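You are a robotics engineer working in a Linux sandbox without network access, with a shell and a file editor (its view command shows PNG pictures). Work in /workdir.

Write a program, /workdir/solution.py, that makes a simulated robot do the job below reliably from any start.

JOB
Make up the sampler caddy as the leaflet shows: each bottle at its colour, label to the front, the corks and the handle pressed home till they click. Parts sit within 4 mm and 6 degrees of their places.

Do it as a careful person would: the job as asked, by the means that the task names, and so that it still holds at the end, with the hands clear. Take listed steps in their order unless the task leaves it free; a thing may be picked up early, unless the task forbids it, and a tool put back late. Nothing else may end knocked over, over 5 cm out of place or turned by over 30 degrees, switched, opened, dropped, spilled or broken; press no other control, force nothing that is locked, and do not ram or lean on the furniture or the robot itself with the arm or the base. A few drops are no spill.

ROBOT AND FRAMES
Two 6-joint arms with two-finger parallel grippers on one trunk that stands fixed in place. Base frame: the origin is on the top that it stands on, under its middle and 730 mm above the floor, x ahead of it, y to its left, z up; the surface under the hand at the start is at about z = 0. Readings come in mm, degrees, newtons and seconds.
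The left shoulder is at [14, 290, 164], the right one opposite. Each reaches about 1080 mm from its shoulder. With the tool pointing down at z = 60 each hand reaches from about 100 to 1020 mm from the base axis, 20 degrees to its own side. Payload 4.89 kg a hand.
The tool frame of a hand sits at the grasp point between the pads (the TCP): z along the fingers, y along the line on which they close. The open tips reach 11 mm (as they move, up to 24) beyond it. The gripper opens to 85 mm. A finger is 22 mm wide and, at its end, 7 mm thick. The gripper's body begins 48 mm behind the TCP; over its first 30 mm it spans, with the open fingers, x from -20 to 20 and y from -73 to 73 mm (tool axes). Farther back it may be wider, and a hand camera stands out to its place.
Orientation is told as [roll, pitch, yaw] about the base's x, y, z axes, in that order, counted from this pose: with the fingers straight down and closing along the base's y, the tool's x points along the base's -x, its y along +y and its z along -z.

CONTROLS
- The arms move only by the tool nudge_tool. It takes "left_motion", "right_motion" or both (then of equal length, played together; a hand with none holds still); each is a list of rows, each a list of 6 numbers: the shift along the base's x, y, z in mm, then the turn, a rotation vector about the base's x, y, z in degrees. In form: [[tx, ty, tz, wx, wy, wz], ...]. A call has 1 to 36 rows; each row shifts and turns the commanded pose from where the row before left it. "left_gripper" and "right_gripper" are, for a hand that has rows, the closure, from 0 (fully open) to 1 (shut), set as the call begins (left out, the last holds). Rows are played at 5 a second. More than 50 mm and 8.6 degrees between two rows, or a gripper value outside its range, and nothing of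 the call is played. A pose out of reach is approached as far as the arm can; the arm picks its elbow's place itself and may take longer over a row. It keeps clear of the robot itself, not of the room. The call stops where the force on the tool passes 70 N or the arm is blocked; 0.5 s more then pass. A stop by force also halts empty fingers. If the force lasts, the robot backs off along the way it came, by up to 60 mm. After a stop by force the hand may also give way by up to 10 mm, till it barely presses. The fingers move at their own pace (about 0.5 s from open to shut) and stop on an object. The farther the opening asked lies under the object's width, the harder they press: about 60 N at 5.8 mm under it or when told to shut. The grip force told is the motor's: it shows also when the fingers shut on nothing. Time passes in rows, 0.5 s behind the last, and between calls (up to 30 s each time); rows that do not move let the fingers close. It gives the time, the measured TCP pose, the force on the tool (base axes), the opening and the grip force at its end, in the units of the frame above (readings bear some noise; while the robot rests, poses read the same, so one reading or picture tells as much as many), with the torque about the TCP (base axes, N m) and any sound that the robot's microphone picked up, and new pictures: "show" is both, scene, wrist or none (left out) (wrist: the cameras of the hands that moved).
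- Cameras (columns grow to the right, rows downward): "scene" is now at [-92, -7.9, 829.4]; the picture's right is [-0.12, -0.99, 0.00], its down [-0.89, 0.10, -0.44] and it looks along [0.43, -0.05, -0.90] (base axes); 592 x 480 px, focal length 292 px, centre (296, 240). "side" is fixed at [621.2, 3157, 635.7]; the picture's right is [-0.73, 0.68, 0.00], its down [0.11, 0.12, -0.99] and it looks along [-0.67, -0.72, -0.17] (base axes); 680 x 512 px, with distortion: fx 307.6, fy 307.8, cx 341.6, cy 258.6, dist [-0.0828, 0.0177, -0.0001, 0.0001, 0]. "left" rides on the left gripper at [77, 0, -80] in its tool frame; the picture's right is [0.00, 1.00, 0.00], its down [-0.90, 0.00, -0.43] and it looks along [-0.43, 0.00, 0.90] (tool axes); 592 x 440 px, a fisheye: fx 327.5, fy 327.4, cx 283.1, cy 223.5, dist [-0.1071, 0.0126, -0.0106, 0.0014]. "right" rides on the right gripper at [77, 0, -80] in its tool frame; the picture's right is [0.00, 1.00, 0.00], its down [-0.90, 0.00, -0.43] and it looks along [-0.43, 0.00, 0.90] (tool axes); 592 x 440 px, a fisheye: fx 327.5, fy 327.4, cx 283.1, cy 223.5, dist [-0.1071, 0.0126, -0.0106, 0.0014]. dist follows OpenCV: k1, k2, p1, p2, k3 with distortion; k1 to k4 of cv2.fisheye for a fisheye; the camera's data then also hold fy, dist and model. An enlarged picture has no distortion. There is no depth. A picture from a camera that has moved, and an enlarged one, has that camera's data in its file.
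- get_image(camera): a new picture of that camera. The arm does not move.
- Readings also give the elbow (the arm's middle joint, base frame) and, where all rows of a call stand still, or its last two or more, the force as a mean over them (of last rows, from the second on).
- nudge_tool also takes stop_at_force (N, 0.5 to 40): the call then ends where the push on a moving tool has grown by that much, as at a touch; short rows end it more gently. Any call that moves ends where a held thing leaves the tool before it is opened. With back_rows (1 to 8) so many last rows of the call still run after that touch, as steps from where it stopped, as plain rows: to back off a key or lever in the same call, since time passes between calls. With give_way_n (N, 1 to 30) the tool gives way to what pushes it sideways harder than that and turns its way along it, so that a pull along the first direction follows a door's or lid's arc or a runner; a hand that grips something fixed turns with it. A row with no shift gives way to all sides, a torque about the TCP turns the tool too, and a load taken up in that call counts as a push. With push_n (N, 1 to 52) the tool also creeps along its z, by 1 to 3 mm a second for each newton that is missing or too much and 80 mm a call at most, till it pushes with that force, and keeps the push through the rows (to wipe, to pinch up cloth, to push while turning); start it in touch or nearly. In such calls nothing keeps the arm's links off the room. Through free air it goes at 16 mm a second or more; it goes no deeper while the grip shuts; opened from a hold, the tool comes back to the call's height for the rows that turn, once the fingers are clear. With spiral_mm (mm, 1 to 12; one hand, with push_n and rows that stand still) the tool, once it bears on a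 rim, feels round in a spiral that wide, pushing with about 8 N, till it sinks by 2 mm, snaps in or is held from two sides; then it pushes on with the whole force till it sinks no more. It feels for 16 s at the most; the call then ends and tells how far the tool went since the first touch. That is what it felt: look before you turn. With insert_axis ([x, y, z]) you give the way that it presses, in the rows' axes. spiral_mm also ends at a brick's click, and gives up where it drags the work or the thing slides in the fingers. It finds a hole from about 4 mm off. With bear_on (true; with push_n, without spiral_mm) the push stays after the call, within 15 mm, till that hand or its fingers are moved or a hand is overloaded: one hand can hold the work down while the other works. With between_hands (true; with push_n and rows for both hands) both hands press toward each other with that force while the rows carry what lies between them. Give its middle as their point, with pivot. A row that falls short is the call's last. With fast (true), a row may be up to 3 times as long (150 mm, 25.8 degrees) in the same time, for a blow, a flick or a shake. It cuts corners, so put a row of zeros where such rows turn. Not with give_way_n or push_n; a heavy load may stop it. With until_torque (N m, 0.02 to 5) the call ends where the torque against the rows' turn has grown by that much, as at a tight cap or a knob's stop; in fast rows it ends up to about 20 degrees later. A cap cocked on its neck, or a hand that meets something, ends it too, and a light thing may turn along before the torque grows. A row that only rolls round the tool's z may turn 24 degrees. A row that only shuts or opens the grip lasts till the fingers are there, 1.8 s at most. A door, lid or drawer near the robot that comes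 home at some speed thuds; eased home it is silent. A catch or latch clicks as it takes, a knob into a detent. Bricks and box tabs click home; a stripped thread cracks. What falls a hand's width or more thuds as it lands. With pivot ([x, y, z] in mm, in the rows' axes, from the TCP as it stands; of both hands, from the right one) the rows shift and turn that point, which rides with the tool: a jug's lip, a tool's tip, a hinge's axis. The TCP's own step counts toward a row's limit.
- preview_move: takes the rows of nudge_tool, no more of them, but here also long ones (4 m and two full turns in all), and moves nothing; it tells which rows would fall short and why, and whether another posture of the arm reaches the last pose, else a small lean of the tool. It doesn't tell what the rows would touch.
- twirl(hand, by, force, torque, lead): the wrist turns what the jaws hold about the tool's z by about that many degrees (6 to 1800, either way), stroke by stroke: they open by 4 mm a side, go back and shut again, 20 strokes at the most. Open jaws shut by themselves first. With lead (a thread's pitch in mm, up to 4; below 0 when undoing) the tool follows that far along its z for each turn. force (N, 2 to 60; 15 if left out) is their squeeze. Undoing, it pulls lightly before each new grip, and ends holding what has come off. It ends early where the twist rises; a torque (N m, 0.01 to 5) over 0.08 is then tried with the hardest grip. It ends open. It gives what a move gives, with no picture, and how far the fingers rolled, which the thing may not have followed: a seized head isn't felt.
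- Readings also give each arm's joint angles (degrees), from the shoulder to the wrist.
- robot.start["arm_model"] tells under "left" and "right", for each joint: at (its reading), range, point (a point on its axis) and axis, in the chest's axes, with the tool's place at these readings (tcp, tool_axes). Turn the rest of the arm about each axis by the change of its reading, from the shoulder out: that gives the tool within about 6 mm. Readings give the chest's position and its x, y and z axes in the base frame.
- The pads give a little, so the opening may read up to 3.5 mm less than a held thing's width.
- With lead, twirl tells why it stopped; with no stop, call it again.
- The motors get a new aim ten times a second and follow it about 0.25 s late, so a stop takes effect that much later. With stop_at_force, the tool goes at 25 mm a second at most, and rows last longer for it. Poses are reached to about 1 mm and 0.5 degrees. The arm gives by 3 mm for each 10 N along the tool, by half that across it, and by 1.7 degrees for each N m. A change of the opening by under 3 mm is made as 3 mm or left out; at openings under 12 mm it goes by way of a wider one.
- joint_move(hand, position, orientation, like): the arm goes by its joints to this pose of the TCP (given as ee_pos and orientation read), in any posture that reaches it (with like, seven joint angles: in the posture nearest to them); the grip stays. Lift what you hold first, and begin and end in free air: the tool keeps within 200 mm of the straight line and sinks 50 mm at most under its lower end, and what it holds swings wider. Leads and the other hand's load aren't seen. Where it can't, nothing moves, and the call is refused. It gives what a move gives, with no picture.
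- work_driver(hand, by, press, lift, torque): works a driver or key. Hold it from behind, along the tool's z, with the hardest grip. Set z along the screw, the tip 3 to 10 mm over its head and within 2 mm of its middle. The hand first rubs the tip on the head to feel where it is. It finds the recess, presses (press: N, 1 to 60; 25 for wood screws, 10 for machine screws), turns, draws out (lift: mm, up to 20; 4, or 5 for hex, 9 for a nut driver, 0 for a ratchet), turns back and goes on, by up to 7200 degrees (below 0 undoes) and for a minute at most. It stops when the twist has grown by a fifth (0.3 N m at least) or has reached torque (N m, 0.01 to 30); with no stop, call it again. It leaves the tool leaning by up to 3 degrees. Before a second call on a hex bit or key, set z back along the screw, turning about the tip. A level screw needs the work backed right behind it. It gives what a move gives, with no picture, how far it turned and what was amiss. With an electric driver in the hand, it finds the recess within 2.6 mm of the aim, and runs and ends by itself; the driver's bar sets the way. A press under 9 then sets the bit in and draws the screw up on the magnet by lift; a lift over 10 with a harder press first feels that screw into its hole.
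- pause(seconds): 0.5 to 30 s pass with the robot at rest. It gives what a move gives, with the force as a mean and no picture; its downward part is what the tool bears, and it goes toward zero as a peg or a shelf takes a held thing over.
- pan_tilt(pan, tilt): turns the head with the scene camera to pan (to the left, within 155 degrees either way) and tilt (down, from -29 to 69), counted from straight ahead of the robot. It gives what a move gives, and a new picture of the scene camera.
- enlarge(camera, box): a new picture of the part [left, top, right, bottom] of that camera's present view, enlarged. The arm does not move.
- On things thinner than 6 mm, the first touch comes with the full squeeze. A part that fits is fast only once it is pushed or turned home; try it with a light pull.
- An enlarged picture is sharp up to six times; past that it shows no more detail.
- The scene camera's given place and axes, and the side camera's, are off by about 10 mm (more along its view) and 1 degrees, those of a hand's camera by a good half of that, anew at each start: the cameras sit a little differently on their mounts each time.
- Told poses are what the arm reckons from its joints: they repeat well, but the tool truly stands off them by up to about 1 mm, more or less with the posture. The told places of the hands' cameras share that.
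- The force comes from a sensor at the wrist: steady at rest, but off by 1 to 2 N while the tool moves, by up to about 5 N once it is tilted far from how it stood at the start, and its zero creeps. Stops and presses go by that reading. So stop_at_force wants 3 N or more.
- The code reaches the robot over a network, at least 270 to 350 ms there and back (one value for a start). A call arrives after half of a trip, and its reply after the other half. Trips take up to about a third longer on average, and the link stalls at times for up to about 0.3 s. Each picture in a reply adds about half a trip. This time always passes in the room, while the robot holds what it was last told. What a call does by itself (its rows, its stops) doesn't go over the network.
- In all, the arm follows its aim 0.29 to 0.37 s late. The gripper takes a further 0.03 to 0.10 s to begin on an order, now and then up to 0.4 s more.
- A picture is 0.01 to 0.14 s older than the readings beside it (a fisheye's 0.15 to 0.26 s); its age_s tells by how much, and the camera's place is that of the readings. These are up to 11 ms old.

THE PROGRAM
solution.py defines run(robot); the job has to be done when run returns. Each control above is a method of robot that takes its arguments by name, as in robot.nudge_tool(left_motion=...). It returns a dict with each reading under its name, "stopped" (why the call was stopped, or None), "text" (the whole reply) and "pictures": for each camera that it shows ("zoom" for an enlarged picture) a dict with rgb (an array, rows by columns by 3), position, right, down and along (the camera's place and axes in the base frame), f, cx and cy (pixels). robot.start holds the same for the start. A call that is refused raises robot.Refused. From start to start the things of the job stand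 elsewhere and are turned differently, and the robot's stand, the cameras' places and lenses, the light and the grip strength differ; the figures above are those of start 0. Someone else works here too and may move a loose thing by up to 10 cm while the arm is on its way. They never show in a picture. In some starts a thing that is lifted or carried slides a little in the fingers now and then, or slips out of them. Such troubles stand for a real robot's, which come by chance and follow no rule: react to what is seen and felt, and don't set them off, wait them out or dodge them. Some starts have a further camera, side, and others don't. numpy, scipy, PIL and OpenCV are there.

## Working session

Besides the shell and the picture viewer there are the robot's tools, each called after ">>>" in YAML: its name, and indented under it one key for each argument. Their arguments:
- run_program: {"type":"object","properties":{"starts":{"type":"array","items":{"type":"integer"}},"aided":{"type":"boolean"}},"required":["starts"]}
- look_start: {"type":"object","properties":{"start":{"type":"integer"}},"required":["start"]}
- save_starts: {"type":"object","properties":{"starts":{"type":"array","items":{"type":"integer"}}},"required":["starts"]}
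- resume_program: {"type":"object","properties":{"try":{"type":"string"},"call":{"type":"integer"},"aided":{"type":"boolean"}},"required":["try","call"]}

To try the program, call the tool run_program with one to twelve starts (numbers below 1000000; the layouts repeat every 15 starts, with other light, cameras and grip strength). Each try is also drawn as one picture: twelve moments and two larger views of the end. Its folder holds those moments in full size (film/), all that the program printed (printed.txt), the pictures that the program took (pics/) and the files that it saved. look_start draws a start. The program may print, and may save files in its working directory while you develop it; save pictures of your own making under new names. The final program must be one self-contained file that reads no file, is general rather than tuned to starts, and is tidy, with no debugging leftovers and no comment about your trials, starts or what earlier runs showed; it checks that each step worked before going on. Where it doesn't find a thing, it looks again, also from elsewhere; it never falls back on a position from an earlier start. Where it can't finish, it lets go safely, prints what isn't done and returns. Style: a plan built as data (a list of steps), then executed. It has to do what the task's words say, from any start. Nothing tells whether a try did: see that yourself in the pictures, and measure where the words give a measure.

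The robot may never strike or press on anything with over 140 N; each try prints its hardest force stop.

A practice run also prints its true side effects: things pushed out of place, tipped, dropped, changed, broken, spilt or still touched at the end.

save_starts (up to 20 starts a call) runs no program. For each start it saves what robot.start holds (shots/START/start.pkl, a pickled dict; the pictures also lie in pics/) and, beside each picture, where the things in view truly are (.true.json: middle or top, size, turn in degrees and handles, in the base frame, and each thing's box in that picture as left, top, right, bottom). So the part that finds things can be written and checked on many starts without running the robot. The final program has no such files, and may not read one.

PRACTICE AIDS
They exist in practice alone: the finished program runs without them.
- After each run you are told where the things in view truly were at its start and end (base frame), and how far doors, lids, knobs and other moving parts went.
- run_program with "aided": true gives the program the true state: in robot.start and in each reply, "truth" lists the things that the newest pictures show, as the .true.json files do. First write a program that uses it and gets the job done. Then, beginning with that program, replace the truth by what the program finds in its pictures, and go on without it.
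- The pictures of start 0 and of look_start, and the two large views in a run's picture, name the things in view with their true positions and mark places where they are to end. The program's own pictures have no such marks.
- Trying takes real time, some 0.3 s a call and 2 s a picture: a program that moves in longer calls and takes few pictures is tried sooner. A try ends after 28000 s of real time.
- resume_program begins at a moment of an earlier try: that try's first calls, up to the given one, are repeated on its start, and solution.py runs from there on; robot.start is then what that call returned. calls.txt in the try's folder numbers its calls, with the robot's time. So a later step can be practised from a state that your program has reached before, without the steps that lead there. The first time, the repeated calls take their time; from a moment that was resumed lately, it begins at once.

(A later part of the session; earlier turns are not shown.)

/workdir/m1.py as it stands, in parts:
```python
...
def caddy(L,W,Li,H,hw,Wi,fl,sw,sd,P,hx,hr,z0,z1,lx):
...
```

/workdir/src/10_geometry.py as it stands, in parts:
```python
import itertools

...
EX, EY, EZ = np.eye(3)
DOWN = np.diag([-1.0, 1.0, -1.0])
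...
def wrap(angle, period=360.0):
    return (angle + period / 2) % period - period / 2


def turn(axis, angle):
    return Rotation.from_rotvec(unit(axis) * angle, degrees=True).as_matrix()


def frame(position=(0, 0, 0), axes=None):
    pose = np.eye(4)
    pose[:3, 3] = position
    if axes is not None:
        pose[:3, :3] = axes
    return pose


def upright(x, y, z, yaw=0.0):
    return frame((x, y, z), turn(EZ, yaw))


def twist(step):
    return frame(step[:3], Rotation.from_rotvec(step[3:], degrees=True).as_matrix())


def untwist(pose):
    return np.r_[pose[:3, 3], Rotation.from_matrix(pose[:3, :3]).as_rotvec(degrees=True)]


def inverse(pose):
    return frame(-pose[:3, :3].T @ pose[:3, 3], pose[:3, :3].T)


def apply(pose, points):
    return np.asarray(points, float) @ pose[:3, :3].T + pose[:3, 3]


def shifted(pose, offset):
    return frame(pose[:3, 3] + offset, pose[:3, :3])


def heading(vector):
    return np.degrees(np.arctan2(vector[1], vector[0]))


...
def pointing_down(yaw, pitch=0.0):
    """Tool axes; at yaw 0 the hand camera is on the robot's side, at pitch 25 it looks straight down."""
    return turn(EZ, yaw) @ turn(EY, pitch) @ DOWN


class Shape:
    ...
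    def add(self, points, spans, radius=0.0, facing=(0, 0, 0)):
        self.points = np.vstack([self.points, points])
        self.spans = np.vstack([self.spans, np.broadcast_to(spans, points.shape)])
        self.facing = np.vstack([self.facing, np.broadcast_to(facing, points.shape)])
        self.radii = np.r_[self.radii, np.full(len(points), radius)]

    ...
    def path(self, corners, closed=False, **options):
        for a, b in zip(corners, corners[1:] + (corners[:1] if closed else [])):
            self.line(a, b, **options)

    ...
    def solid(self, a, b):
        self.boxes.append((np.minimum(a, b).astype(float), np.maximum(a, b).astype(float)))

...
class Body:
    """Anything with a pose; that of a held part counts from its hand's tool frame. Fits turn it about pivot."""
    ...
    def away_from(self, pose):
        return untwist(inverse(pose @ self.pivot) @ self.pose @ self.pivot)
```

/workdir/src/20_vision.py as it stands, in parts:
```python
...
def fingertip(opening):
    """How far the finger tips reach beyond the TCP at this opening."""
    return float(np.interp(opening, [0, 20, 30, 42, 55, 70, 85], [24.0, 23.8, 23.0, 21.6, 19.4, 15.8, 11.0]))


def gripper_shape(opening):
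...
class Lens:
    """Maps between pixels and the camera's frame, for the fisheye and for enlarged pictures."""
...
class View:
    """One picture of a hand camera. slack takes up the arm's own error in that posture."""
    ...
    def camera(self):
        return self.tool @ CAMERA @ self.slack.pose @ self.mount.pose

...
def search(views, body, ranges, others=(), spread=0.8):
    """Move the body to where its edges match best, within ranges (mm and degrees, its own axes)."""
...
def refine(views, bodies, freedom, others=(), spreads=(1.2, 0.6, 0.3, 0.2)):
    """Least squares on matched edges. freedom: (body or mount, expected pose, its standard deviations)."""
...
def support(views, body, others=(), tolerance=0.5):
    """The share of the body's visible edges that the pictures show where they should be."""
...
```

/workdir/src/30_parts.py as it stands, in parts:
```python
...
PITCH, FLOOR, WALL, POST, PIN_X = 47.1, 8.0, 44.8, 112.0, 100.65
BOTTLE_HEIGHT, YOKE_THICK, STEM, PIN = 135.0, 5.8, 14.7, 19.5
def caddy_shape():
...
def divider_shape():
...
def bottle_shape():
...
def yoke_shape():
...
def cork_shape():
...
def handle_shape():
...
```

View /workdir/tmp/a.png

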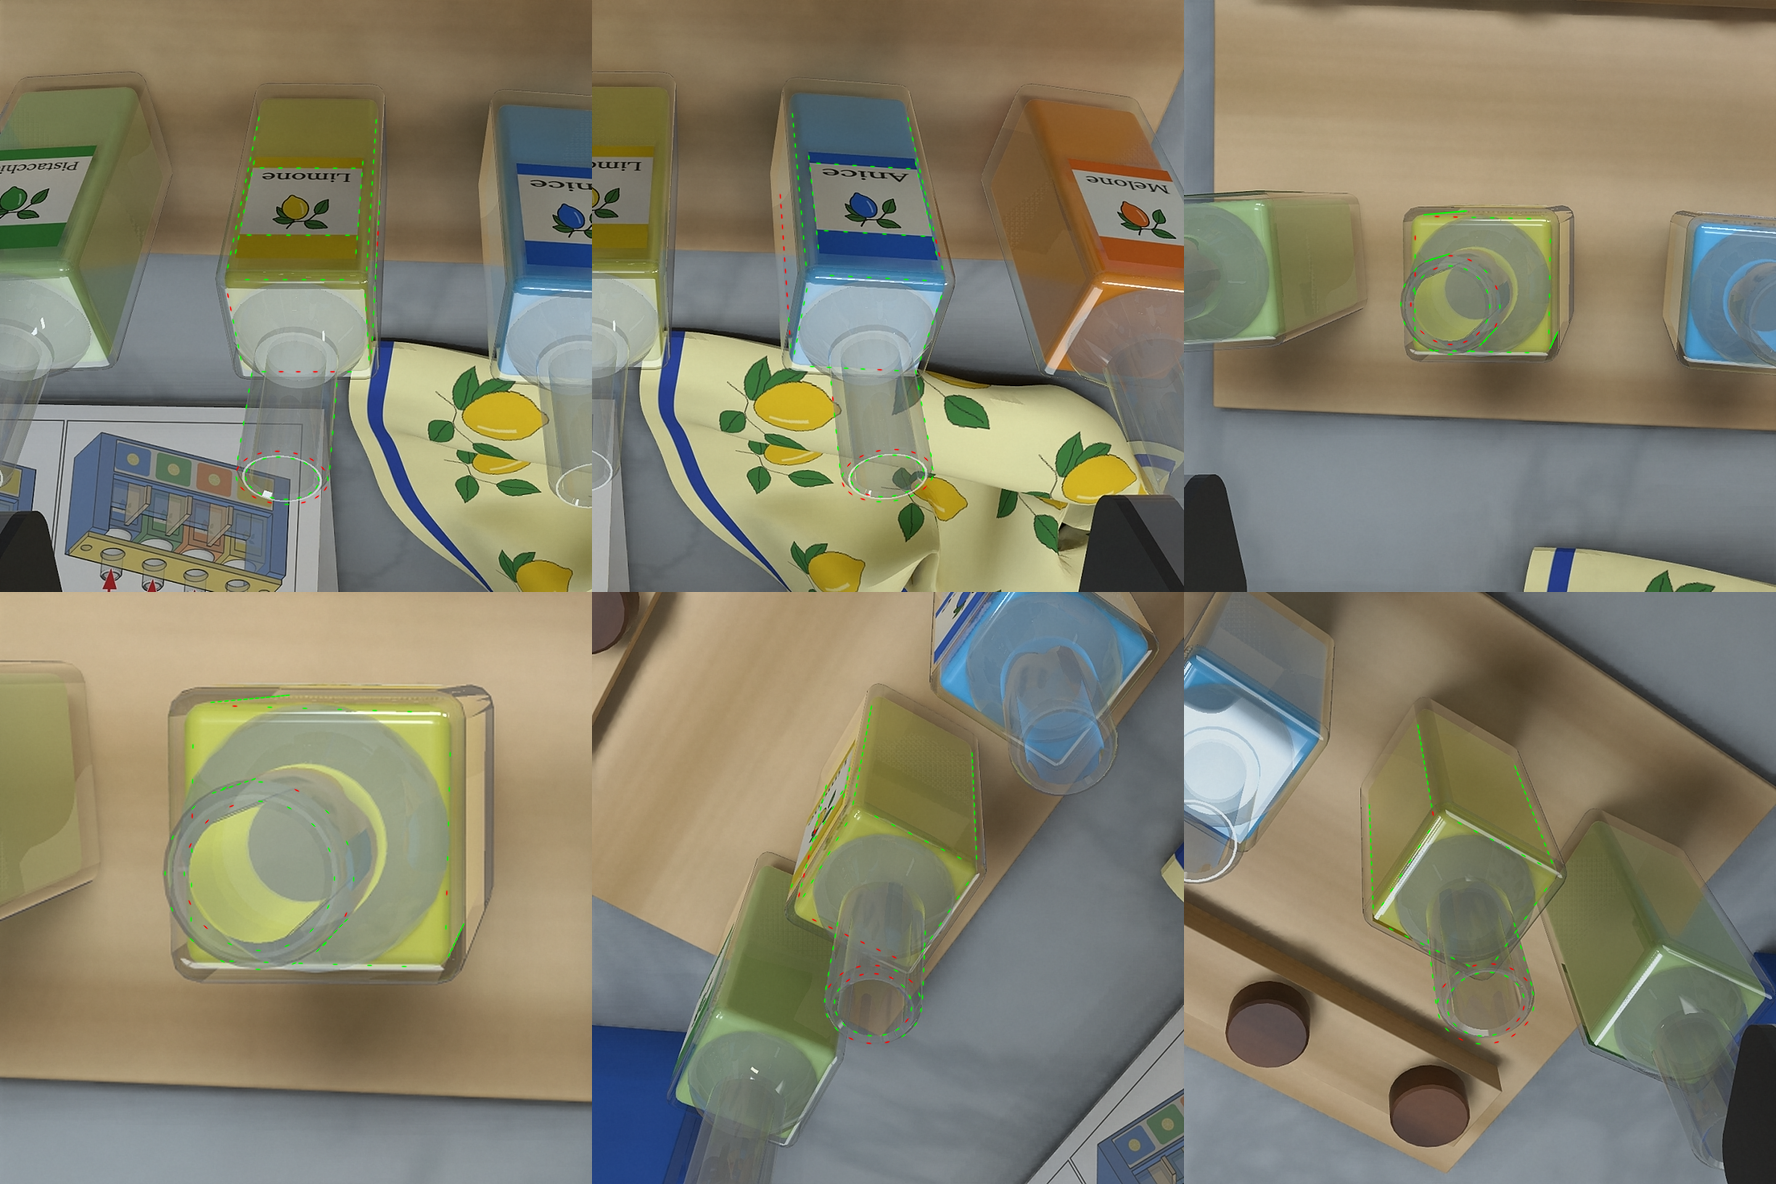

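View /workdir/tmp/b.png

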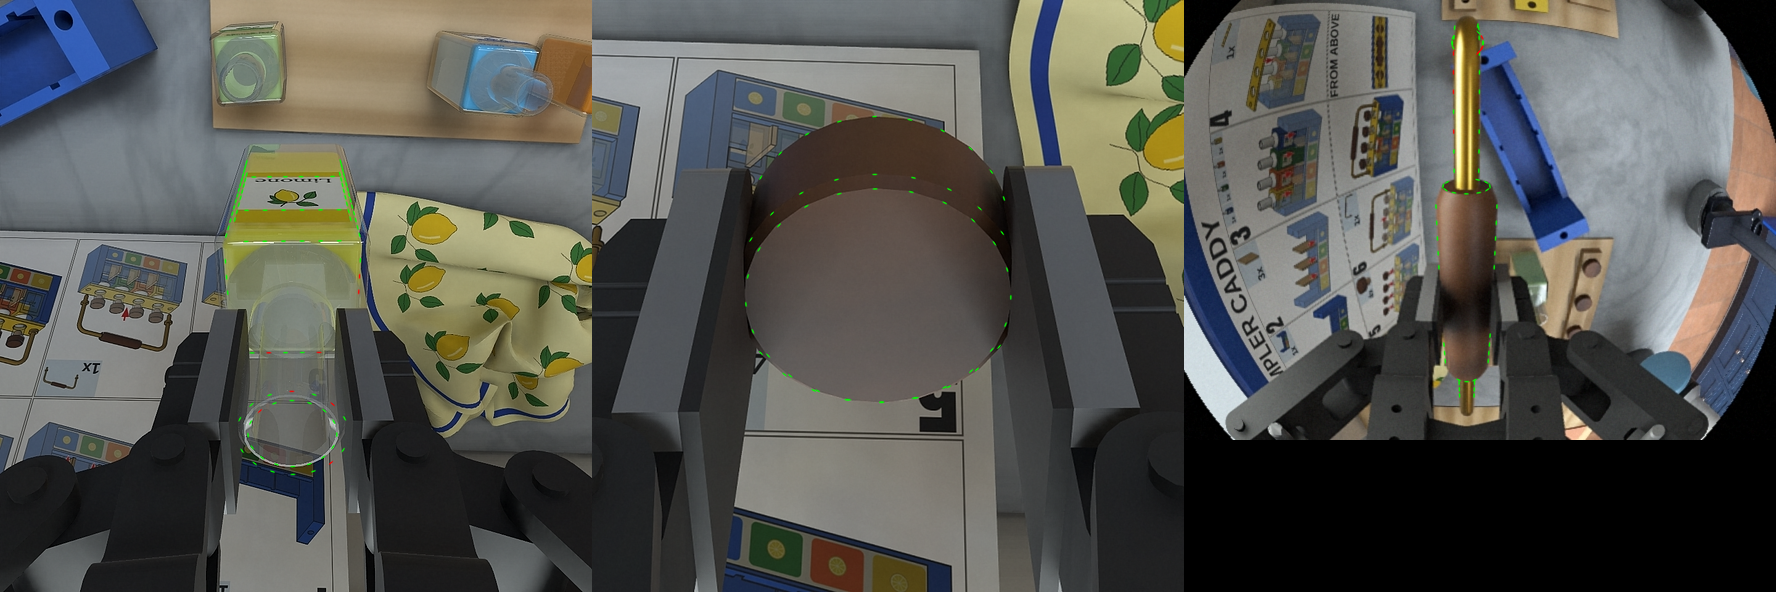

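```bash
cd /workdir && ls runs/009_start0/pics | head -8; df -h . | tail -1
cat > src/40_hand.py <<'E'


# ---------------------------------------------------------------- the arms

UPPER_ARM, FOREARM, SIDE_OFFSET, WRIST_LINK, TOOL_LENGTH = 425.0, 392.0, 134.0, 100.0, 242.0
FULL_SPAN, FULL_OPENING = 808.0, 85.0


class Fault(Exception):
    """Something went wrong that another try may mend."""


def between(a, b, share):
    axes = Rotation.from_rotvec(share * Rotation.from_matrix(b[:3, :3] @ a[:3, :3].T).as_rotvec()).as_matrix()
    return frame(a[:3, 3] + share * (b[:3, 3] - a[:3, 3]), axes @ a[:3, :3])


def row(a, b):
    return np.r_[b[:3, 3] - a[:3, 3], Rotation.from_matrix(b[:3, :3] @ a[:3, :3].T).as_rotvec(degrees=True)]


def apart(a, b):
    """Distance and angle between two poses."""
    step = row(a, b)
    return np.linalg.norm(step[:3]), np.linalg.norm(step[3:])


def paced(curve, step):
    """Poses along curve(0..1), one a row, that start and end gently."""
    shares = np.linspace(0, 1, 31)
    poses = [curve(share) for share in shares]
    lengths = np.r_[0, np.cumsum([np.max(np.divide(apart(a, b), (step, 7.5))) for a, b in zip(poses, poses[1:])])]
    if lengths[-1] < 1e-3:
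        return []
    speeds = [0.4, 0.45, 0.15] if lengths[-1] < 1 else [0.3, 0.7] + [1] * int(lengths[-1] - 1) + [0.7, 0.35, 0.1, 0]
    if sum(speeds) < lengths[-1]:
        speeds.insert(2, 1)
    return [curve(np.interp(at, lengths, shares)) for at in np.cumsum(speeds) / sum(speeds) * lengths[-1]]


class Hand:
    """An arm with its gripper and camera. A posture is azimuth, reach, TCP height, pitch, roll and spin."""

    def __init__(self, robot, name, elbow_room):
        self.robot, self.name, self.elbow_room = robot, name, elbow_room
        self.side = 1 if name == "left" else -1
        self.base = np.add(robot.start["chest position"], robot.start["arm_model"][name]["point"][0])
        self.lens, self.mount, self.calibrated = Lens(robot.start["pictures"][name]), Body(), False
        self.read(robot.start)
        self.aim = self.pose

    def read(self, reply):
        axes = Rotation.from_euler("xyz", reply[self.name + "_orientation"], degrees=True).as_matrix() @ DOWN
        self.pose = frame(reply[self.name + "_ee_pos"], axes)
        self.opening, self.force = reply[self.name + "_width"], np.array(reply[self.name + "_wrist_force"])
        self.reply = reply

    def posture(self, pose):
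        wrist = pose[:3, 3] - TOOL_LENGTH * pose[:3, 2] - self.base
        reach = np.sqrt(max(wrist[:2] @ wrist[:2] - SIDE_OFFSET ** 2, 1))
        azimuth = heading(wrist) + self.side * heading((reach, SIDE_OFFSET))
        angles = Rotation.from_matrix(turn(EZ, -azimuth) @ pose[:3, :3] @ DOWN).as_euler("YXZ", degrees=True)
        return np.r_[azimuth, reach, pose[2, 3], angles]

    def pose_at(self, posture):
        swing = turn(EZ, posture[0])
        axes = swing @ Rotation.from_euler("YXZ", posture[3:], degrees=True).as_matrix() @ DOWN
        position = self.base + swing @ (posture[1], -self.side * SIDE_OFFSET, 0) + TOOL_LENGTH * axes[:, 2]
        return frame(np.r_[position[:2], posture[2]], axes)

    def forearm_end(self, posture):
        """Where the forearm ends, outward and upward from the shoulder."""
        pitch, roll = np.radians(posture[3:5])
        height = posture[2] + TOOL_LENGTH * np.cos(pitch) * np.cos(roll) - self.base[2]
        return np.array([posture[1] - WRIST_LINK * np.cos(pitch), height + WRIST_LINK * np.sin(pitch)])

    def strain(self, pose):
        """A cost for poses that stretch the arm, crowd it, or swing the elbow out behind the robot."""
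        posture = self.posture(pose)
        end = self.forearm_end(posture)
        span = np.linalg.norm(end)
        if not 170 < span < FULL_SPAN or abs(posture[5]) > 165 or abs(posture[4]) > 55 or abs(posture[0]) > 150:
            return np.inf
        slope = np.radians(heading(end)) + np.arccos((UPPER_ARM ** 2 + span ** 2 - FOREARM ** 2) / (2 * UPPER_ARM * span))
        back = max(0, -UPPER_ARM * np.cos(slope))
        outward = -self.side * back * np.sin(np.radians(posture[0]))
        tool = (apply(pose, [(0, 0, -60), (0, 0, -150), (0, 0, -TOOL_LENGTH), (65, 0, -85)]) - self.base)
        tool = tool @ turn(EZ, posture[0]) + (0, self.side * SIDE_OFFSET, 0)
        upper_arm = np.array([np.cos(slope), 0, np.sin(slope)])
        gaps = np.linalg.norm(tool - np.outer(np.clip(tool @ upper_arm, 0, UPPER_ARM), upper_arm), axis=1)
        excess = [(back - 120) / 120, (outward - self.elbow_room) / 20, (span - 785) / 25, (145 - gaps.min()) / 15,
                  (abs(posture[5]) - 150) / 12]
        return float(np.square(np.maximum(excess, 0)).sum())

    def leg(self, start, end):
        """A curve between two postures: a chord that neither nears the base nor leaves the arm's reach."""
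        ends = [posture[1] * np.exp(1j * np.radians(posture[0])) for posture in (start, end)]

        def curve(share):
            posture, point = start + share * (end - start), ends[0] + share * (ends[1] - ends[0])
            posture[:2] = np.angle(point, deg=True), max(abs(point), min(start[1], end[1]))
            outward, upward = self.forearm_end(posture)
            posture[1] -= max(0, outward - np.sqrt(max((FULL_SPAN + 2) ** 2 - upward ** 2, 0)))
            return self.pose_at(posture)
        return curve

    def route(self, start, target, height, step=42):
        first, last = self.posture(start), self.posture(target)
        stops = [first] + [np.r_[p[:2], max(p[2], height), p[3:]] for p in (first, last)] + [last]
        return [pose for a, b in zip(stops, stops[1:]) for pose in paced(self.leg(a, b), step)]

    def rows(self, poses):
        return {self.name + "_motion": [row(a, b).tolist() for a, b in zip([self.aim] + poses, poses)]}

    def reaches(self, poses):
        """Ask the robot whether it can follow these poses."""
        poses = [poses[k] for k in np.unique(np.linspace(0, len(poses) - 1, 30).round().astype(int))]
        try:
            return "every row is in reach" in self.robot.preview_move(**self.rows(poses))["text"]
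        except self.robot.Refused:
            return False

    def play(self, poses, opening=None, **options):
        """Drive the tool through poses, one a row. False if something stopped it."""
        if opening is not None:
            options[self.name + "_gripper"] = float(np.clip(1 - opening / FULL_OPENING, 0, 1))
        for first in range(0, len(poses), 36):
            chunk = poses[first:first + 36]
            self.read(self.robot.nudge_tool(**self.rows(chunk), **options))
            note_call(self, chunk, options)  # dev
            if self.reply["stopped"] or apart(self.pose, chunk[-1])[0] > 3 or "push_n" in options:
                self.aim = self.pose
                return False
            self.aim = chunk[-1]
        return True

    def fingers(self, opening):
        self.play([self.aim], opening)

    def move(self, target, step=30, opening=None, **options):
        start = self.aim
        return self.play(paced(lambda share: between(start, target, share), step) + [target], opening, **options)

    def creep(self, target, step, force):
        """Go straight in short rows. False if the tool met something on the way."""
        count = max(1, int(np.ceil(apart(self.aim, target)[0] / step)))
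        return self.play([between(self.aim, target, (k + 1) / count) for k in range(count)], stop_at_force=force)

    def settle(self, target):
        """Go to a pose close by as exactly as the arm can."""
        for _ in range(3):
            self.move(target)
            error = np.abs(row(self.pose, target))
            if error[:3].max() < 0.7 and error[3:].max() < 0.4:
                return
            self.aim = self.pose

    def travel(self, target, height, opening=None):
        distance, angle = apart(self.aim, target)
        if distance < 25 and angle < 20:
            arrived = self.move(target, opening=opening)
        else:
            arrived = self.play(self.route(self.aim, target, height) + [target], opening)
        if not arrived:
            raise Fault(f"the {self.name} hand did not get through: {self.reply['stopped']}")

    def look(self, points=None, margin=12):
        """A picture, enlarged round these points (base frame) if they leave room for that."""
        box = None
        if points is not None:
            pixels = self.lens.pixels(apply(inverse(self.pose @ CAMERA @ self.mount.pose), points))
            pixels = np.clip(pixels, 0, self.lens.size - 1)
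            half = max(np.ptp(pixels, axis=0).max() / 2 + margin, 50)
            if half < 190:
                middle = np.clip((pixels.min(0) + pixels.max(0)) / 2, half, self.lens.size - 1 - half)
                box = [int(v) for v in np.r_[middle - half, middle + half]]
        if box is None:
            picture = self.robot.get_image(camera=self.name)
        else:
            picture = self.robot.enlarge(camera=self.name, box=box)
        view = View(picture["pictures"]["zoom" if box else self.name], self)
        note_view(view, picture)  # dev
        return view
E
cat >> src/30_parts.py <<'E'


@dataclass(eq=False)
class Kind:
    """What all parts of one kind share. Heights count from the part's foot, entry from the table."""
    name: str
    shape: Shape
    rest: float
    height: float
    symmetry: tuple = (0,)
    width: float = 0.0
    tips: float = 0.0
    grip_yaws: tuple = ()
    entry: float = 0.0


AROUND = tuple(range(0, 360, 30))
CADDY = Kind("caddy", caddy_shape(), 0.0, POST, (0, 180))
DIVIDER = Kind("divider", divider_shape(), 8.0, 58.0, (0, 180), 5.0, 45.0, (90, -90), WALL)
BOTTLE = Kind("bottle", bottle_shape(), 8.0, BOTTLE_HEIGHT, (0,), 21.0, 110.0, (90, 70, 110, 45, 135), 66.0)
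YOKE = Kind("yoke", yoke_shape(), 16.0, YOKE_THICK, (0, 180), 42.0, -3.0, (0, 180), FLOOR + BOTTLE_HEIGHT)
CORK = Kind("cork", cork_shape(), 9.3, 27.0, AROUND, 28.6, STEM + 1.5, AROUND, FLOOR + BOTTLE_HEIGHT)
HANDLE = Kind("handle", handle_shape(), 8.5, 104.5, (0, 180), 19.8, 82.5, (0, 180), POST + YOKE_THICK)


class Part(Body):
    def __init__(self, kind, name, pose=None):
        super().__init__(kind.shape)
        self.kind, self.name, self.pose, self.slot = kind, name, pose, None

    def world(self):
        return self.pose if self.hand is None else self.hand.pose @ self.pose

    def points(self):
        return apply(self.world(), self.shape.points)
E
sed -i 's/^import itertools$/import itertools\nfrom dataclasses import dataclass/' src/10_geometry.py
cat > src/60_job.py <<'E'


# ---------------------------------------------------------------- the job

CLEAR_HEIGHT = 172.0


def grip_pose(kind, yaw, pitch):
    """The tool in the part's frame, with the lowest corner of the fingers at the kind's height for it."""
    axes, lean = pointing_down(yaw, pitch), np.sin(np.radians(pitch))
    tips = turn(EZ, yaw) @ (-9 * lean, 0, kind.tips + 11 * abs(lean))
    return frame(tips - fingertip(kind.width) * axes[:, 2], axes)


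def backed_off(pose, distance):
    return shifted(pose, -distance * pose[:3, 2])


def camera_at(target, distance, yaw, pitch):
    """The tool pose at which the camera looks at target from that distance."""
    axes = pointing_down(yaw, pitch)
    return frame(target - axes @ (CAMERA[:3, 3] + distance * CAMERA[:3, 2]), axes)


class Job:
    def __init__(self, robot):
        self.robot = robot
        self.hands = [Hand(robot, "left", 150), Hand(robot, "right", 25)]
        self.caddy = Part(CADDY, "caddy")
        self.parts = []
        self.active = None

    def known(self):
        return [part for part in [self.caddy] + self.parts if part.pose is not None]

    def park(self, hand):
        hand.travel(hand.pose_at(np.array([-5.0 * hand.side, 400, 600, 0, 0, 0])), 330)

    def use(self, hand):
        if self.active is not hand:
            for other in self.hands:
                if other is not hand:
                    self.park(other)
            self.active = hand

    def survey(self):
        hand = self.hands[0]
        self.use(hand)
        views = []
        for target, distance, yaw, pitch in [((260, 300, 0), 440, 0, 10), ((270, 130, 0), 440, 0, 30), ((330, -60, 0), 440, -20, 10),
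                                             ((320, -270, 0), 400, -90, 0), ((320, -330, 0), 380, -30, 0), ((320, -330, 0), 380, -130, 0)]:
            pose = camera_at(np.array(target), distance, yaw, pitch)
            print('survey', pose[:3, 3], hand.strain(pose), hand.posture(pose))  # dev
            if hand.strain(pose) < 5:
                hand.travel(pose, 250, FULL_OPENING)
                views.append(hand.look())
        truth_parts(self)

    def calibrate(self, hand):
        self.use(hand)
        middle, views = apply(self.caddy.pose, (0, 0, 60)), []
        azimuth = hand.posture(camera_at(middle, 250, 0, 0))[0]
        for spin, distance, pitches in ((-130, 230, (0, 10, 20)), (-45, 310, (25, 15, 35)), (40, 220, (-10, 5, 20)), (125, 250, (15, 0, 30))):
            poses = [camera_at(middle, distance, azimuth + spin, pitch) for pitch in pitches]
            pose = min(poses, key=lambda p: round(hand.strain(p)))
            print('calib', pose[:3, 3], hand.strain(pose))  # dev
            hand.travel(pose, 200, FULL_OPENING)
            views.append(hand.look(self.caddy.points(), 25))
        freedom = [(self.caddy, self.caddy.pose, [5, 5, 0.2, 0.05, 0.05, 2]), (hand.mount, np.eye(4), [5, 5, 5, 0.6, 0.6, 0.6])]
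        freedom += [(view.slack, np.eye(4), [0.3, 0.3, 0.3, 0.05, 0.05, 0.05]) for view in views]
        refine(views, [self.caddy], freedom, self.known(), (7, 5, 4, 3, 2, 1, 0.5, 0.3, 0.2))
        print('mount', untwist(hand.mount.pose), [round(float(support([v], self.caddy, self.known())), 2) for v in views], [untwist(v.slack.pose) for v in views])  # dev
        hand.calibrated = True

    def clash(self, tool, opening, part):
        """A cost for the hand coming too near to other parts."""
        shape = gripper_shape(opening)
        shape.solid((20, -28, -115), (102, 28, -60))
        points = np.vstack([other.points() for other in self.known() if other is not part])
        return max(0, 7 - shape.distance(apply(inverse(tool), points)).min()) ** 2 / 3

    def choose(self, part, slot):
        kind, options = part.kind, []
        for hand, yaw, pitch in itertools.product(self.hands, kind.grip_yaws, (0, 15, 25, 35, -15)):
            grip = grip_pose(kind, yaw, pitch)
            tool = part.pose @ grip
            cost = (hand is not self.hands[0]) * 6 + (pitch / 22) ** 2 + (pitch < 0) * 0.5 + hand.strain(tool) + hand.strain(backed_off(tool, 55))
            if kind is BOTTLE:
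                cost += ((yaw - 90) / 25) ** 2
            if cost > 50:
                continue
            cost += self.clash(tool, kind.width + 24, part)
            for spin in kind.symmetry:
                seat = slot @ upright(0, 0, 0, spin)
                end = self.caddy.pose @ seat @ grip
                extra = hand.strain(end) + hand.strain(shifted(end, (0, 0, 50)))
                if extra < 50:
                    extra += self.clash(end, kind.width + 10, part) + abs(hand.posture(end)[5] - hand.posture(tool)[5]) / 400
                    extra += abs(hand.posture(hand.pose)[5] - hand.posture(tool)[5]) / 600
                    if kind is CORK:
                        extra += np.sin(np.radians(yaw + spin)) ** 2
                    options.append((cost + extra, hand, grip, seat, (yaw, pitch, spin)))
        options.sort(key=lambda option: option[0])
        for cost, hand, grip, seat, tag in options[:12]:
            self.use(hand)
            tool = part.pose @ grip
            ok = hand.reaches(hand.route(hand.aim, backed_off(tool, 55), CLEAR_HEIGHT + 25) + [tool])
            print('choose', part.name, round(cost, 2), hand.name, tag, ok)  # dev
            if ok:
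                return hand, grip, seat
        raise Fault(f"no way to take the {part.name}")

    def fit_resting(self, view, part, reach):
        spin = 0 if part.kind is CORK else reach * 0.6
        search([view], part, [reach, reach, 0, 0, 0, spin], self.known())
        freedom = [(part, part.pose, [3, 3, 0.1, 0.03, 0.03, 0.01 + spin]), (view.slack, np.eye(4), [0.05, 0.05, 0.5, 0.02, 0.02, 0.02])]
        refine([view], [part], freedom, self.known())
        quality = support([view], part, self.known())
        note_fit('rest', view, part, quality, self)  # dev
        return quality

    def fit_held(self, view, part):
        before = part.pose
        search([view], part, [8, 0.5, 10, 2, 8, 3 * (part.kind is BOTTLE)], self.known())
        refine([view], [part], [(part, before, [2, 0.3, 2, 1, 2, 2 if part.kind is BOTTLE else 0.3])], self.known())
        quality = support([view], part, self.known())
        note_fit('held', view, part, quality, self, before)  # dev
        return quality

    def track_caddy(self, view, reach):
        before = self.caddy.pose
        quality = self.fit_resting(view, self.caddy, reach)
        if quality < 0.55:
            self.caddy.pose = before
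        for part in self.parts:
            if part.slot is not None:
                part.pose = self.caddy.pose @ part.slot
        return quality >= 0.55

    def pick(self, part, slot):
        kind = part.kind
        hand, grip, seat = self.choose(part, slot)
        if not hand.calibrated:
            self.calibrate(hand)
        hand.travel(backed_off(part.pose @ grip, 55), CLEAR_HEIGHT + 25, kind.width + 24)
        before = part.pose
        if self.fit_resting(hand.look(part.points(), 20), part, 6) < 0.55:
            hand.travel(backed_off(before @ grip, 55), 0, FULL_OPENING)
            hand.look()
            truth_update(self, part)
            raise Fault(f"the {part.name} is not where it was")
        tool = part.pose @ grip
        hand.settle(backed_off(tool, 30))
        if not hand.creep(tool, 5, 6):
            hand.move(backed_off(tool, 55))
            raise Fault(f"the fingers met something on the way to the {part.name}")
        hand.fingers(0)
        if abs(hand.opening - kind.width) > 2.5:
            hand.fingers(kind.width + 24)
            hand.move(backed_off(tool, 55))
            raise Fault(f"the fingers missed the {part.name}")
        held = inverse(hand.pose) @ part.pose
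        print('  grasp error', untwist(held @ grip), hand.opening)  # dev
        error = untwist(held @ grip)
        error[[1, 3]] = 0
        if kind is not BOTTLE:
            error[5] = 0
        part.pose, part.hand = twist(error) @ inverse(grip), hand
        part.pivot = inverse(part.pose) @ frame((0, 0, 12))
        return hand, seat

    def carrying(self, part, seat, height):
        """The tool pose that holds the part over its seat with its foot at this height."""
        goal = self.caddy.pose @ seat
        return shifted(goal, (0, 0, height - goal[2, 3])) @ inverse(part.pose)

    def put(self, part, seat):
        hand, kind = part.hand, part.kind
        hand.move(shifted(hand.aim, (0, 0, 25)), 12)
        high = self.carrying(part, seat, CLEAR_HEIGHT)
        hand.travel(high, high[2, 3])
        view = hand.look(self.caddy.points(), 15)
        if not self.track_caddy(view, 8):
            hand.look()
            truth_update(self, self.caddy)
            hand.travel(self.carrying(part, seat, CLEAR_HEIGHT), high[2, 3])
            self.track_caddy(hand.look(self.caddy.points(), 15), 8)
        self.fit_held(hand.look(part.points(), 20), part)
        if kind in (DIVIDER, BOTTLE):
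            hand.move(self.carrying(part, seat, CLEAR_HEIGHT - 30))
            hand.move(self.carrying(part, seat, kind.entry + 15))
            view = hand.look(np.vstack([part.points(), apply(self.caddy.pose @ seat, [(-45, -30, 40), (45, 30, 40), (45, -30, 40), (-45, 30, 40)])]), 15)
            self.fit_held(view, part)
            self.track_caddy(view, 2)
        hand.settle(self.carrying(part, seat, kind.entry + 5))
        note_truth(self, hand, part, seat)  # dev
        bottom = seat[2, 3]
        entered = hand.creep(self.carrying(part, seat, kind.entry - 7), 1.5, 4)
        print('  entered', entered, part.world()[2, 3], hand.force)  # dev
        if entered:
            entered = hand.creep(self.carrying(part, seat, min(kind.entry - 8, bottom + 4)), 4, 6)
            print('  went', entered, part.world()[2, 3], hand.force)  # dev
        if entered:
            entered = hand.creep(self.carrying(part, seat, bottom - 3), 1.5, 4)
        print('  depth', part.world()[2, 3] - bottom, hand.force)  # dev
        if kind in (CORK, HANDLE):
            axis = [0, 0, -1]
            hand.play([hand.aim] * 15, push_n=50, insert_axis=axis)
            print('  pressed', part.world()[2, 3] - bottom, hand.force, hand.reply['text'])  # dev
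        elif part.world()[2, 3] - bottom > 2.5:
            hand.play([hand.aim] * 5, push_n=8, spiral_mm=3, insert_axis=[0, 0, -1])
            print('  spiral', part.world()[2, 3] - bottom, hand.force, hand.reply['text'])  # dev
        pose = part.world()
        hand.fingers(kind.width + 10)
        part.pose, part.hand, part.pivot, part.slot = self.caddy.pose @ seat, None, np.eye(4), seat
        hand.move(backed_off(hand.aim, 30), 15)
        hand.move(shifted(hand.aim, (0, 0, 30)), opening=60)
        view = hand.look(self.caddy.points(), 15)
        self.track_caddy(view, 4)
        before = part.pose
        search([view], part, [3, 3, 6, 2, 2, 3], self.known())
        refine([view], [part], [(part, before, [2, 2, 3, 2, 2, 2])], self.known())
        note_fit('placed', view, part, support([view], part, self.known()), self, before)  # dev
        part.pose = before

    def fit(self, kind, name, x, z):
        slot = upright(x, 0, z)
        for _ in range(4):
            try:
                loose = [part for part in self.parts if part.name == name and part.slot is None]
                part = loose[0]
                hand, seat = self.pick(part, slot)
                self.put(part, seat)
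                return
            except Fault as fault:
                print("retry:", fault)
                for part in self.parts:
                    if part.hand is not None:
                        hand = part.hand
                        print('holding', hand.opening, hand.reply['text'])
                        if hand.opening > 2:
                            raise
                        hand.travel(camera_at(np.r_[hand.pose[:2, 3], 0], 400, heading(-hand.pose[:3, 0]), 15), 250, 85)
                        hand.look()
                        raise


def run(robot):
    job = Job(robot)
    try:
        job.survey()
        job.calibrate(job.hands[0])
        for k in (-1, 0, 1):
            job.fit(DIVIDER, "divider", k * PITCH, FLOOR)
        for k, name in zip((-1.5, -0.5, 0.5, 1.5), ("lemon", "melon", "pistachio", "aniseed")):
            job.fit(BOTTLE, name + " bottle", k * PITCH, FLOOR)
        job.fit(YOKE, "yoke", 0, POST)
        for k in (-1.5, -0.5, 0.5, 1.5):
            job.fit(CORK, "cork", k * PITCH, FLOOR + BOTTLE_HEIGHT - STEM)
        job.fit(HANDLE, "handle", 0, POST + YOKE_THICK - PIN)
        job.park(job.active)
    except Fault as fault:
        print("gave up:", fault)
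    finally:
        note_end()  # dev
E
cat > devhooks.py <<'E'


# dev hooks
import pickle, time
np.set_printoptions(precision=2, suppress=True, linewidth=200)
LOG = dict(views=[], fits=[], truth={})
TRUTH = {}
NAMES = {'sampler caddy': 'caddy', 'caddy divider': 'divider', 'neck yoke': 'yoke', 'wood topped cork': 'cork', 'caddy handle': 'handle',
         'lemon sampler bottle': 'lemon bottle', 'melon sampler bottle': 'melon bottle', 'pistachio sampler bottle': 'pistachio bottle', 'aniseed sampler bottle': 'aniseed bottle'}
def kind_of(name):
    return dict(caddy=CADDY, divider=DIVIDER, yoke=YOKE, cork=CORK, handle=HANDLE, bottle=BOTTLE)[name.split()[-1]]
def things(truth):
    if truth is None: return []
    if isinstance(truth, dict): truth = truth.get('things', sum([v if isinstance(v, list) else v.get('things', []) for v in truth.values() if isinstance(v, (list, dict))], []))
    return [t for t in truth if t['name'] in NAMES]
def note_call(hand, chunk, options):
    r = hand.reply
    extra = {k: v for k, v in r.items() if k not in ('text', 'pictures', 'truth', 'stopped', 'clock') and not k.startswith(('left', 'right', 'chest', 'head'))}
    if r['stopped'] or extra or apart(hand.pose, chunk[-1])[0] > 3:
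        print('   [%.0f]' % r['clock'], hand.name, 'at', hand.pose[:3, 3], 'off', row(hand.pose, chunk[-1]), 'f', hand.force, 'w', hand.opening, (r['stopped'] or '')[:110], extra)
    LOG['clock'] = r['clock']
def note_view(view, reply):
    pic = reply['pictures'].get('zoom') or reply['pictures'][view.hand.name]
    view.index = len(LOG['views']); view.truth = things(reply.get('truth'))
    LOG['views'].append(dict(pic={**pic, 'rgb': cv2.imencode('.jpg', pic['rgb'], [cv2.IMWRITE_JPEG_QUALITY, 97, cv2.IMWRITE_JPEG_SAMPLING_FACTOR, cv2.IMWRITE_JPEG_SAMPLING_FACTOR_444])[1]}, tool=view.tool, w=view.hand.opening, hand=view.hand.name, mount=view.mount.pose.copy(), truth=view.truth, clock=LOG.get('clock')))
    TRUTH['last'] = view.truth
    TRUTH.setdefault('all', []).extend(view.truth)
def true_pose(t):
    kind = kind_of(NAMES[t['name']])
    z = kind.rest if abs(t['foot_top_z'][0] - kind.rest) < 1.1 else t['foot_top_z'][0]
    return upright(t['centre'][0], t['centre'][1], z, t['yaw'])
def nearest_truth(part, truth):
    middle = apply(part.world(), (0, 0, part.kind.height / 2))
    c = [t for t in truth if NAMES[t['name']] == part.name]
    return min(c, key=lambda t: np.linalg.norm(middle - t['centre'])) if c else None
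def note_fit(tag, view, part, quality, job, before=None):
    t = nearest_truth(part, view.truth); w = part.world(); s = ''
    if t:
        s = 'vs truth %s yaw %.1f tilt %s' % (apply(w, (0, 0, part.kind.height / 2)) - t['centre'], wrap(heading(w[:, 0]) - t['yaw'], 360 if part.kind in (BOTTLE, CADDY) else 180), t['tilt'])
    print('  [%.0f] v%d %s %s q=%.2f' % (LOG.get('clock', 0), view.index, tag, part.name, quality), w[:3, 3], '' if before is None else 'moved %s' % part.away_from(before), s)
    LOG['fits'].append(dict(view=view.index, tag=tag, name=part.name, pose=part.pose.copy(), held=part.hand is not None, q=quality, slack=view.slack.pose.copy(),
                            others=[(p.name, p.pose.copy(), p.hand is not None) for p in job.known() if p is not part]))
def note_truth(job, hand, part, seat):
    print('  entry offset', row(job.caddy.pose @ seat, part.world()))
def truth_parts(job):
    for t in TRUTH['all'] + things(job.robot.start.get('truth')):
        name = NAMES[t['name']]; pose = true_pose(t)
        if name == 'caddy': job.caddy.pose = pose
        elif not any(p.name == name and np.linalg.norm(p.pose[:3, 3] - pose[:3, 3]) < 20 for p in job.parts):
            job.parts.append(Part(kind_of(name), name, pose))
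    print('parts', [(p.name, p.pose[:2, 3]) for p in job.known()])
def truth_update(job, part):
    others = [p for p in job.parts if p is not part and p.name == part.name]
    c = [t for t in TRUTH['last'] if NAMES[t['name']] == part.name and not any(np.linalg.norm(p.world()[:2, 3] - t['centre'][:2]) < 8 for p in others)]
    t = nearest_truth(part, c)
    print('TRUTH UPDATE', part.name, part.pose[:3, 3], heading(part.pose[:, 0]), t)
    if t: part.pose = true_pose(t)
def note_end():
    pickle.dump(LOG, open('log.pkl', 'wb'))
E
cat > build.py <<'E'
import glob,sys
final='final' in sys.argv
text=''.join(open(f).read() for f in sorted(glob.glob('/workdir/src/*.py')))
if final: text=''.join(l for l in text.splitlines(True) if not l.rstrip().endswith('# dev'))
else: text+=open('/workdir/devhooks.py').read()+''.join(open(f).read() for f in sys.argv[1:])
open('/workdir/solution.py','w').write(text); compile(text,'solution.py','exec'); print(len(text.splitlines()),'lines')
E
python3 build.py
cat > tmp/t1.py <<'E'
import sys; sys.path.insert(0,'/workdir')
from solution import *
st=pickle.load(open('shots/0/start.pkl','rb'))
class R: start=st
for n in ('left','right'):
    h=Hand(R,n,100); u=h.posture(h.pose); print(u,st[n+'_joint angles'],apart(h.pose_at(u),h.pose),h.strain(h.pose))
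h=Hand(R,'left',150)
for target, distance, yaw, pitch in [((260, 300, 0), 440, 0, 10), ((270, 130, 0), 440, 0, 30), ((330, -60, 0), 440, -20, 10),((320, -270, 0), 400, -90, 0), ((320, -330, 0), 380, -30, 0), ((320, -330, 0), 380, -130, 0)]:
    p=camera_at(np.array(target),distance,yaw,pitch); print(p[:3,3],h.strain(p),h.posture(p),np.linalg.norm(h.forearm_end(h.posture(p))))
    r=h.route(h.aim,p,250); rows=np.array(h.rows(r)['left_motion']); print(len(r),np.linalg.norm(rows[:,:3],axis=1).max(),np.linalg.norm(rows[:,3:],axis=1).max(),apart(r[-1],p))
E
python3 tmp/t1.py
```

```text
000_left.json
000_left.png
000_right.json
000_right.png
000_scene.json
000_scene.png
000_side.json
000_side.png
/dev/vda        252G  1.7G   80G   3% /
1013 lines
[-19.55 569.05 291.5    0.     0.    19.55] [19.5, 10.9, 0.0, 86.1, 97.0, 90.0, 19.6] (np.float64(1.4210854715202004e-14), np.float64(3.0888699365366187e-15)) 0.0
[-14.57 523.84 372.5   -0.03  -0.1   14.57] [-14.6, 4.4, 0.0, 81.7, 86.2, 90.1, -14.6] (np.float64(1.1368683772161603e-13), np.float64(5.92747676074367e-15)) 0.0
[204.65 300.   331.92] 2.1367306105552246 [  4.41 176.89 331.92   9.97   0.77  -4.34] 430.7572941016484
14 39.496791146173464 2.507237717316409 (np.float64(5.684341886080802e-14), np.float64(2.0848189943147083e-14))
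[331.51 130.   330.84] 0.0 [-20.52 469.27 330.84  28.4  -10.09  17.96] 570.2179557548612
10 36.58169728489265 4.943063383870149 (np.float64(8.038873388460929e-14), np.float64(6.097698900121155e-15))
[277.99 -41.07 331.92] 0.0 [-47.21 523.82 331.92   8.91  -4.55  26.86] 598.7555407143494
12 38.32779847523726 3.0497749368464193 (np.float64(6.394884621840902e-14), np.float64(7.605077569853292e-15))
[ 320.   -175.05  281.15] 0.0 [-54.49 635.39 281.15   0.     0.   -35.51] 644.7004379931008
17 28.196687172273844 6.844907338651876 (np.float64(1.0247593068766006e-13), np.float64(1.56411162949586e-14))
[ 245.21 -286.82  263.1 ] 0.0 [-64.75 718.29 263.1    0.     0.    34.75] 706.1406919553917
16 40.936825365828255 2.8490501711643486 (np.float64(1.4210854715202004e-13), np.float64(6.361109362927032e-15))
[ 375.51 -263.85  263.1 ] 0.0 [-54.98 741.11 263.1    0.     0.   -75.02] 726.1979834721067
22 23.267970743706208 7.1649778272487294 (np.float64(8.038873388460929e-14), np.float64(2.0444211411752667e-15))
```

>>> run_program:
  starts: [0]
  aided: true

```text
start 0: the program ran to its end; ended at 657 s after 290 calls; force stops 0; side effects: none; picture: runs/010_start0/film.png
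truly, at the start (base frame, mm): sampler caddy middle [359.0, -109.0, 56.0], turned -66.0 degrees; caddy divider middle [246.0, -324.0, 37.0], turned -93.0 degrees; caddy divider middle [243.0, -384.0, 37.0], turned -93.0 degrees; caddy divider middle [240.0, -444.0, 37.0], turned -93.0 degrees; lemon sampler bottle middle [350.0, 147.0, 76.0], turned -91.0 degrees; melon sampler bottle middle [357.0, 289.0, 76.0], turned -99.0 degrees; pistachio sampler bottle middle [346.0, 75.0, 76.0], turned -87.0 degrees; aniseed sampler bottle middle [353.0, 218.0, 76.0], turned -95.0 degrees; neck yoke middle [326.0, -388.0, 19.0], turned -93.0 degrees; wood topped cork middle [245.0, 154.0, 23.0], turned -93.0 degrees; wood topped cork middle [252.0, 289.0, 23.0], turned -93.0 degrees; wood topped cork middle [241.0, 86.0, 23.0], turned -93.0 degrees; wood topped cork middle [248.0, 222.0, 23.0], turned -93.0 degrees; caddy handle middle [408.0, -392.0, 61.0], turned -93.0 degrees; sampler leaflet middle [581.0, -79.0, 133.0], turned -92.0 degrees; lemon print tea towel middle [573.0, 284.0, 18.0], its own corners [[666.0, 299.0, 1.0], [541.0, 397.0, 1.0], [508.0, 147.0, 1.0], [712.0, 265.0, 1.0]], 31% lying open
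truly, at the end (base frame, mm): sampler caddy middle [360.0, -108.0, 56.0], turned -67.0 degrees; caddy divider middle [342.0, -64.0, 37.0], turned -67.0 degrees; caddy divider middle [375.0, -153.0, 57.0], turned -67.0 degrees; lemon sampler bottle middle [334.0, -43.0, 76.0], turned -67.0 degrees; melon sampler bottle middle [352.0, -86.0, 76.0], turned -67.0 degrees; pistachio sampler bottle middle [370.0, -131.0, 76.0], turned -67.0 degrees; aniseed sampler bottle middle [388.0, -173.0, 76.0], turned -66.0 degrees; neck yoke middle [360.0, -109.0, 115.0], turned -67.0 degrees; wood topped cork middle [334.0, -43.0, 143.0], turned -97.0 degrees; wood topped cork middle [352.0, -86.0, 143.0], turned -127.0 degrees; wood topped cork middle [370.0, -131.0, 143.0], turned -97.0 degrees; wood topped cork middle [388.0, -173.0, 143.0], turned -125.0 degrees; caddy handle middle [360.0, -107.0, 152.0], turned -67.0 degrees
True
  [614] v67 rest handle q=0.93 [ 407.91 -392.93    8.51]  vs truth [-0.1  -0.93 -0.24] yaw 0.1 tilt 0
  grasp error [0.64 0.27 0.4  0.02 0.2  0.11] 19.5
  [628] v68 rest caddy q=0.85 [ 361.43 -107.4     0.02]  vs truth [1.4  0.59 0.02] yaw 0.1 tilt 0
  [628] v69 held handle q=0.88 [ 358.86 -105.09  172.49] moved [ 0.9  -0.28 -0.2   0.42  1.3   0.07] vs truth [-1.53  1.88 -0.28] yaw -0.4 tilt 0
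  entry offset [-0.39 -0.55 24.21 -0.14  0.08  0.03]
  entered True 110.60767102888524 [-1.3  0.6  0.9]
  went True 102.61891167434091 [-2.4  0.2  0.6]
   [640] left at [ 359.4 -104.5  208.6] off [ 1.03 -0.42 -4.42 -0.04 -0.16 -0.03] f [-0.7 -1.2  1.8] w 19.5 stopped in row 5 (left hand): the force on the tool changed by as much as was asked; the commanded pose now li {'stopped in row 5 (left hand)': "the force on the tool changed by as much as was asked; the commanded pose now lies on the row's line, as far along as the tool got"}
  depth 1.4156310925118305 [-0.7 -1.2  1.8]
   [644] left at [ 360.5 -106.4  173.4] off [-1.1   1.9  35.2   1.52  1.27  0.12] f [-7.8  0.  40.4] w 22.2  {'heard': 'snap'}
  pressed -33.64088086807516 [-7.8  0.  40.4] clock: 643.6
left_ee_pos: [360.5, -106.4, 173.4]
left_orientation: [0.9, -18.3, -67.1]
left_wrist_force: [-7.8, 0.0, 40.4]
left_mean force: [-7.05, 0.67, 31.33]
left_moment: [-0.17, -0.25, -0.01]
left_width: 22.2
left_grip_force: 50.8
left_joint angles: [45.1, 11.5, 0.0, 110.4, 139.2, 84.0, -20.9]
left_elbow: [115.1, 355.0, 579.8]
right_ee_pos: [447.0, -251.5, 600.1]
right_orientation: [-0.1, -0.3, 5.1]
right_wrist_force: [0.4, -0.3, 0.0]
right_mean force: [0.34, -0.23, -0.13]
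right_moment: [0.07, 0.05, 0.01]
right_width: 85.0
right_grip_force: 0.0
right_joint angles: [5.0, -0.1, 0.0, 50.0, 50.2, 90.0, 0.0]
right_elbow: [59.0, -412.9, 589.1]
left joints allow a turn about the tool's z of: [150.0, -190.0]
chest position: [-0.1, 0.0, 164.0]
chest axes: [[1.0, 0.0, 0.0005], [0.0, 1.0, -0.0001], [-0.0005, 0.0001, 1.0]]
head pan, tilt: [-6.6, 64.1]
heard: snap
   [646] left at [ 360.6 -106.4  174.7] off [-0.1  0.  -1.3  0.   0.   0. ] f [-1.6 -0.5  0.7] w 30.0  {'heard': 'pop'}
   [649] left at [356.2 -96.6 182.3] off [ 0.2  -1.31 19.58 -1.49 -0.84 -0.04] f [ 0.  -0.3  0.6] w 30.0  {}
  [650] v70 rest caddy q=0.96 [ 360.62 -107.42    0.03]  vs truth [0.59 0.57 0.03] yaw 0.1 tilt 0
  [650] v70 placed handle q=0.95 [ 360.54 -107.49  100.62] moved [ 0.04 -0.04  2.29  0.06 -0.06 -0.11] vs truth [ 0.43 -0.46  0.87] yaw -0.1 tilt 0
```

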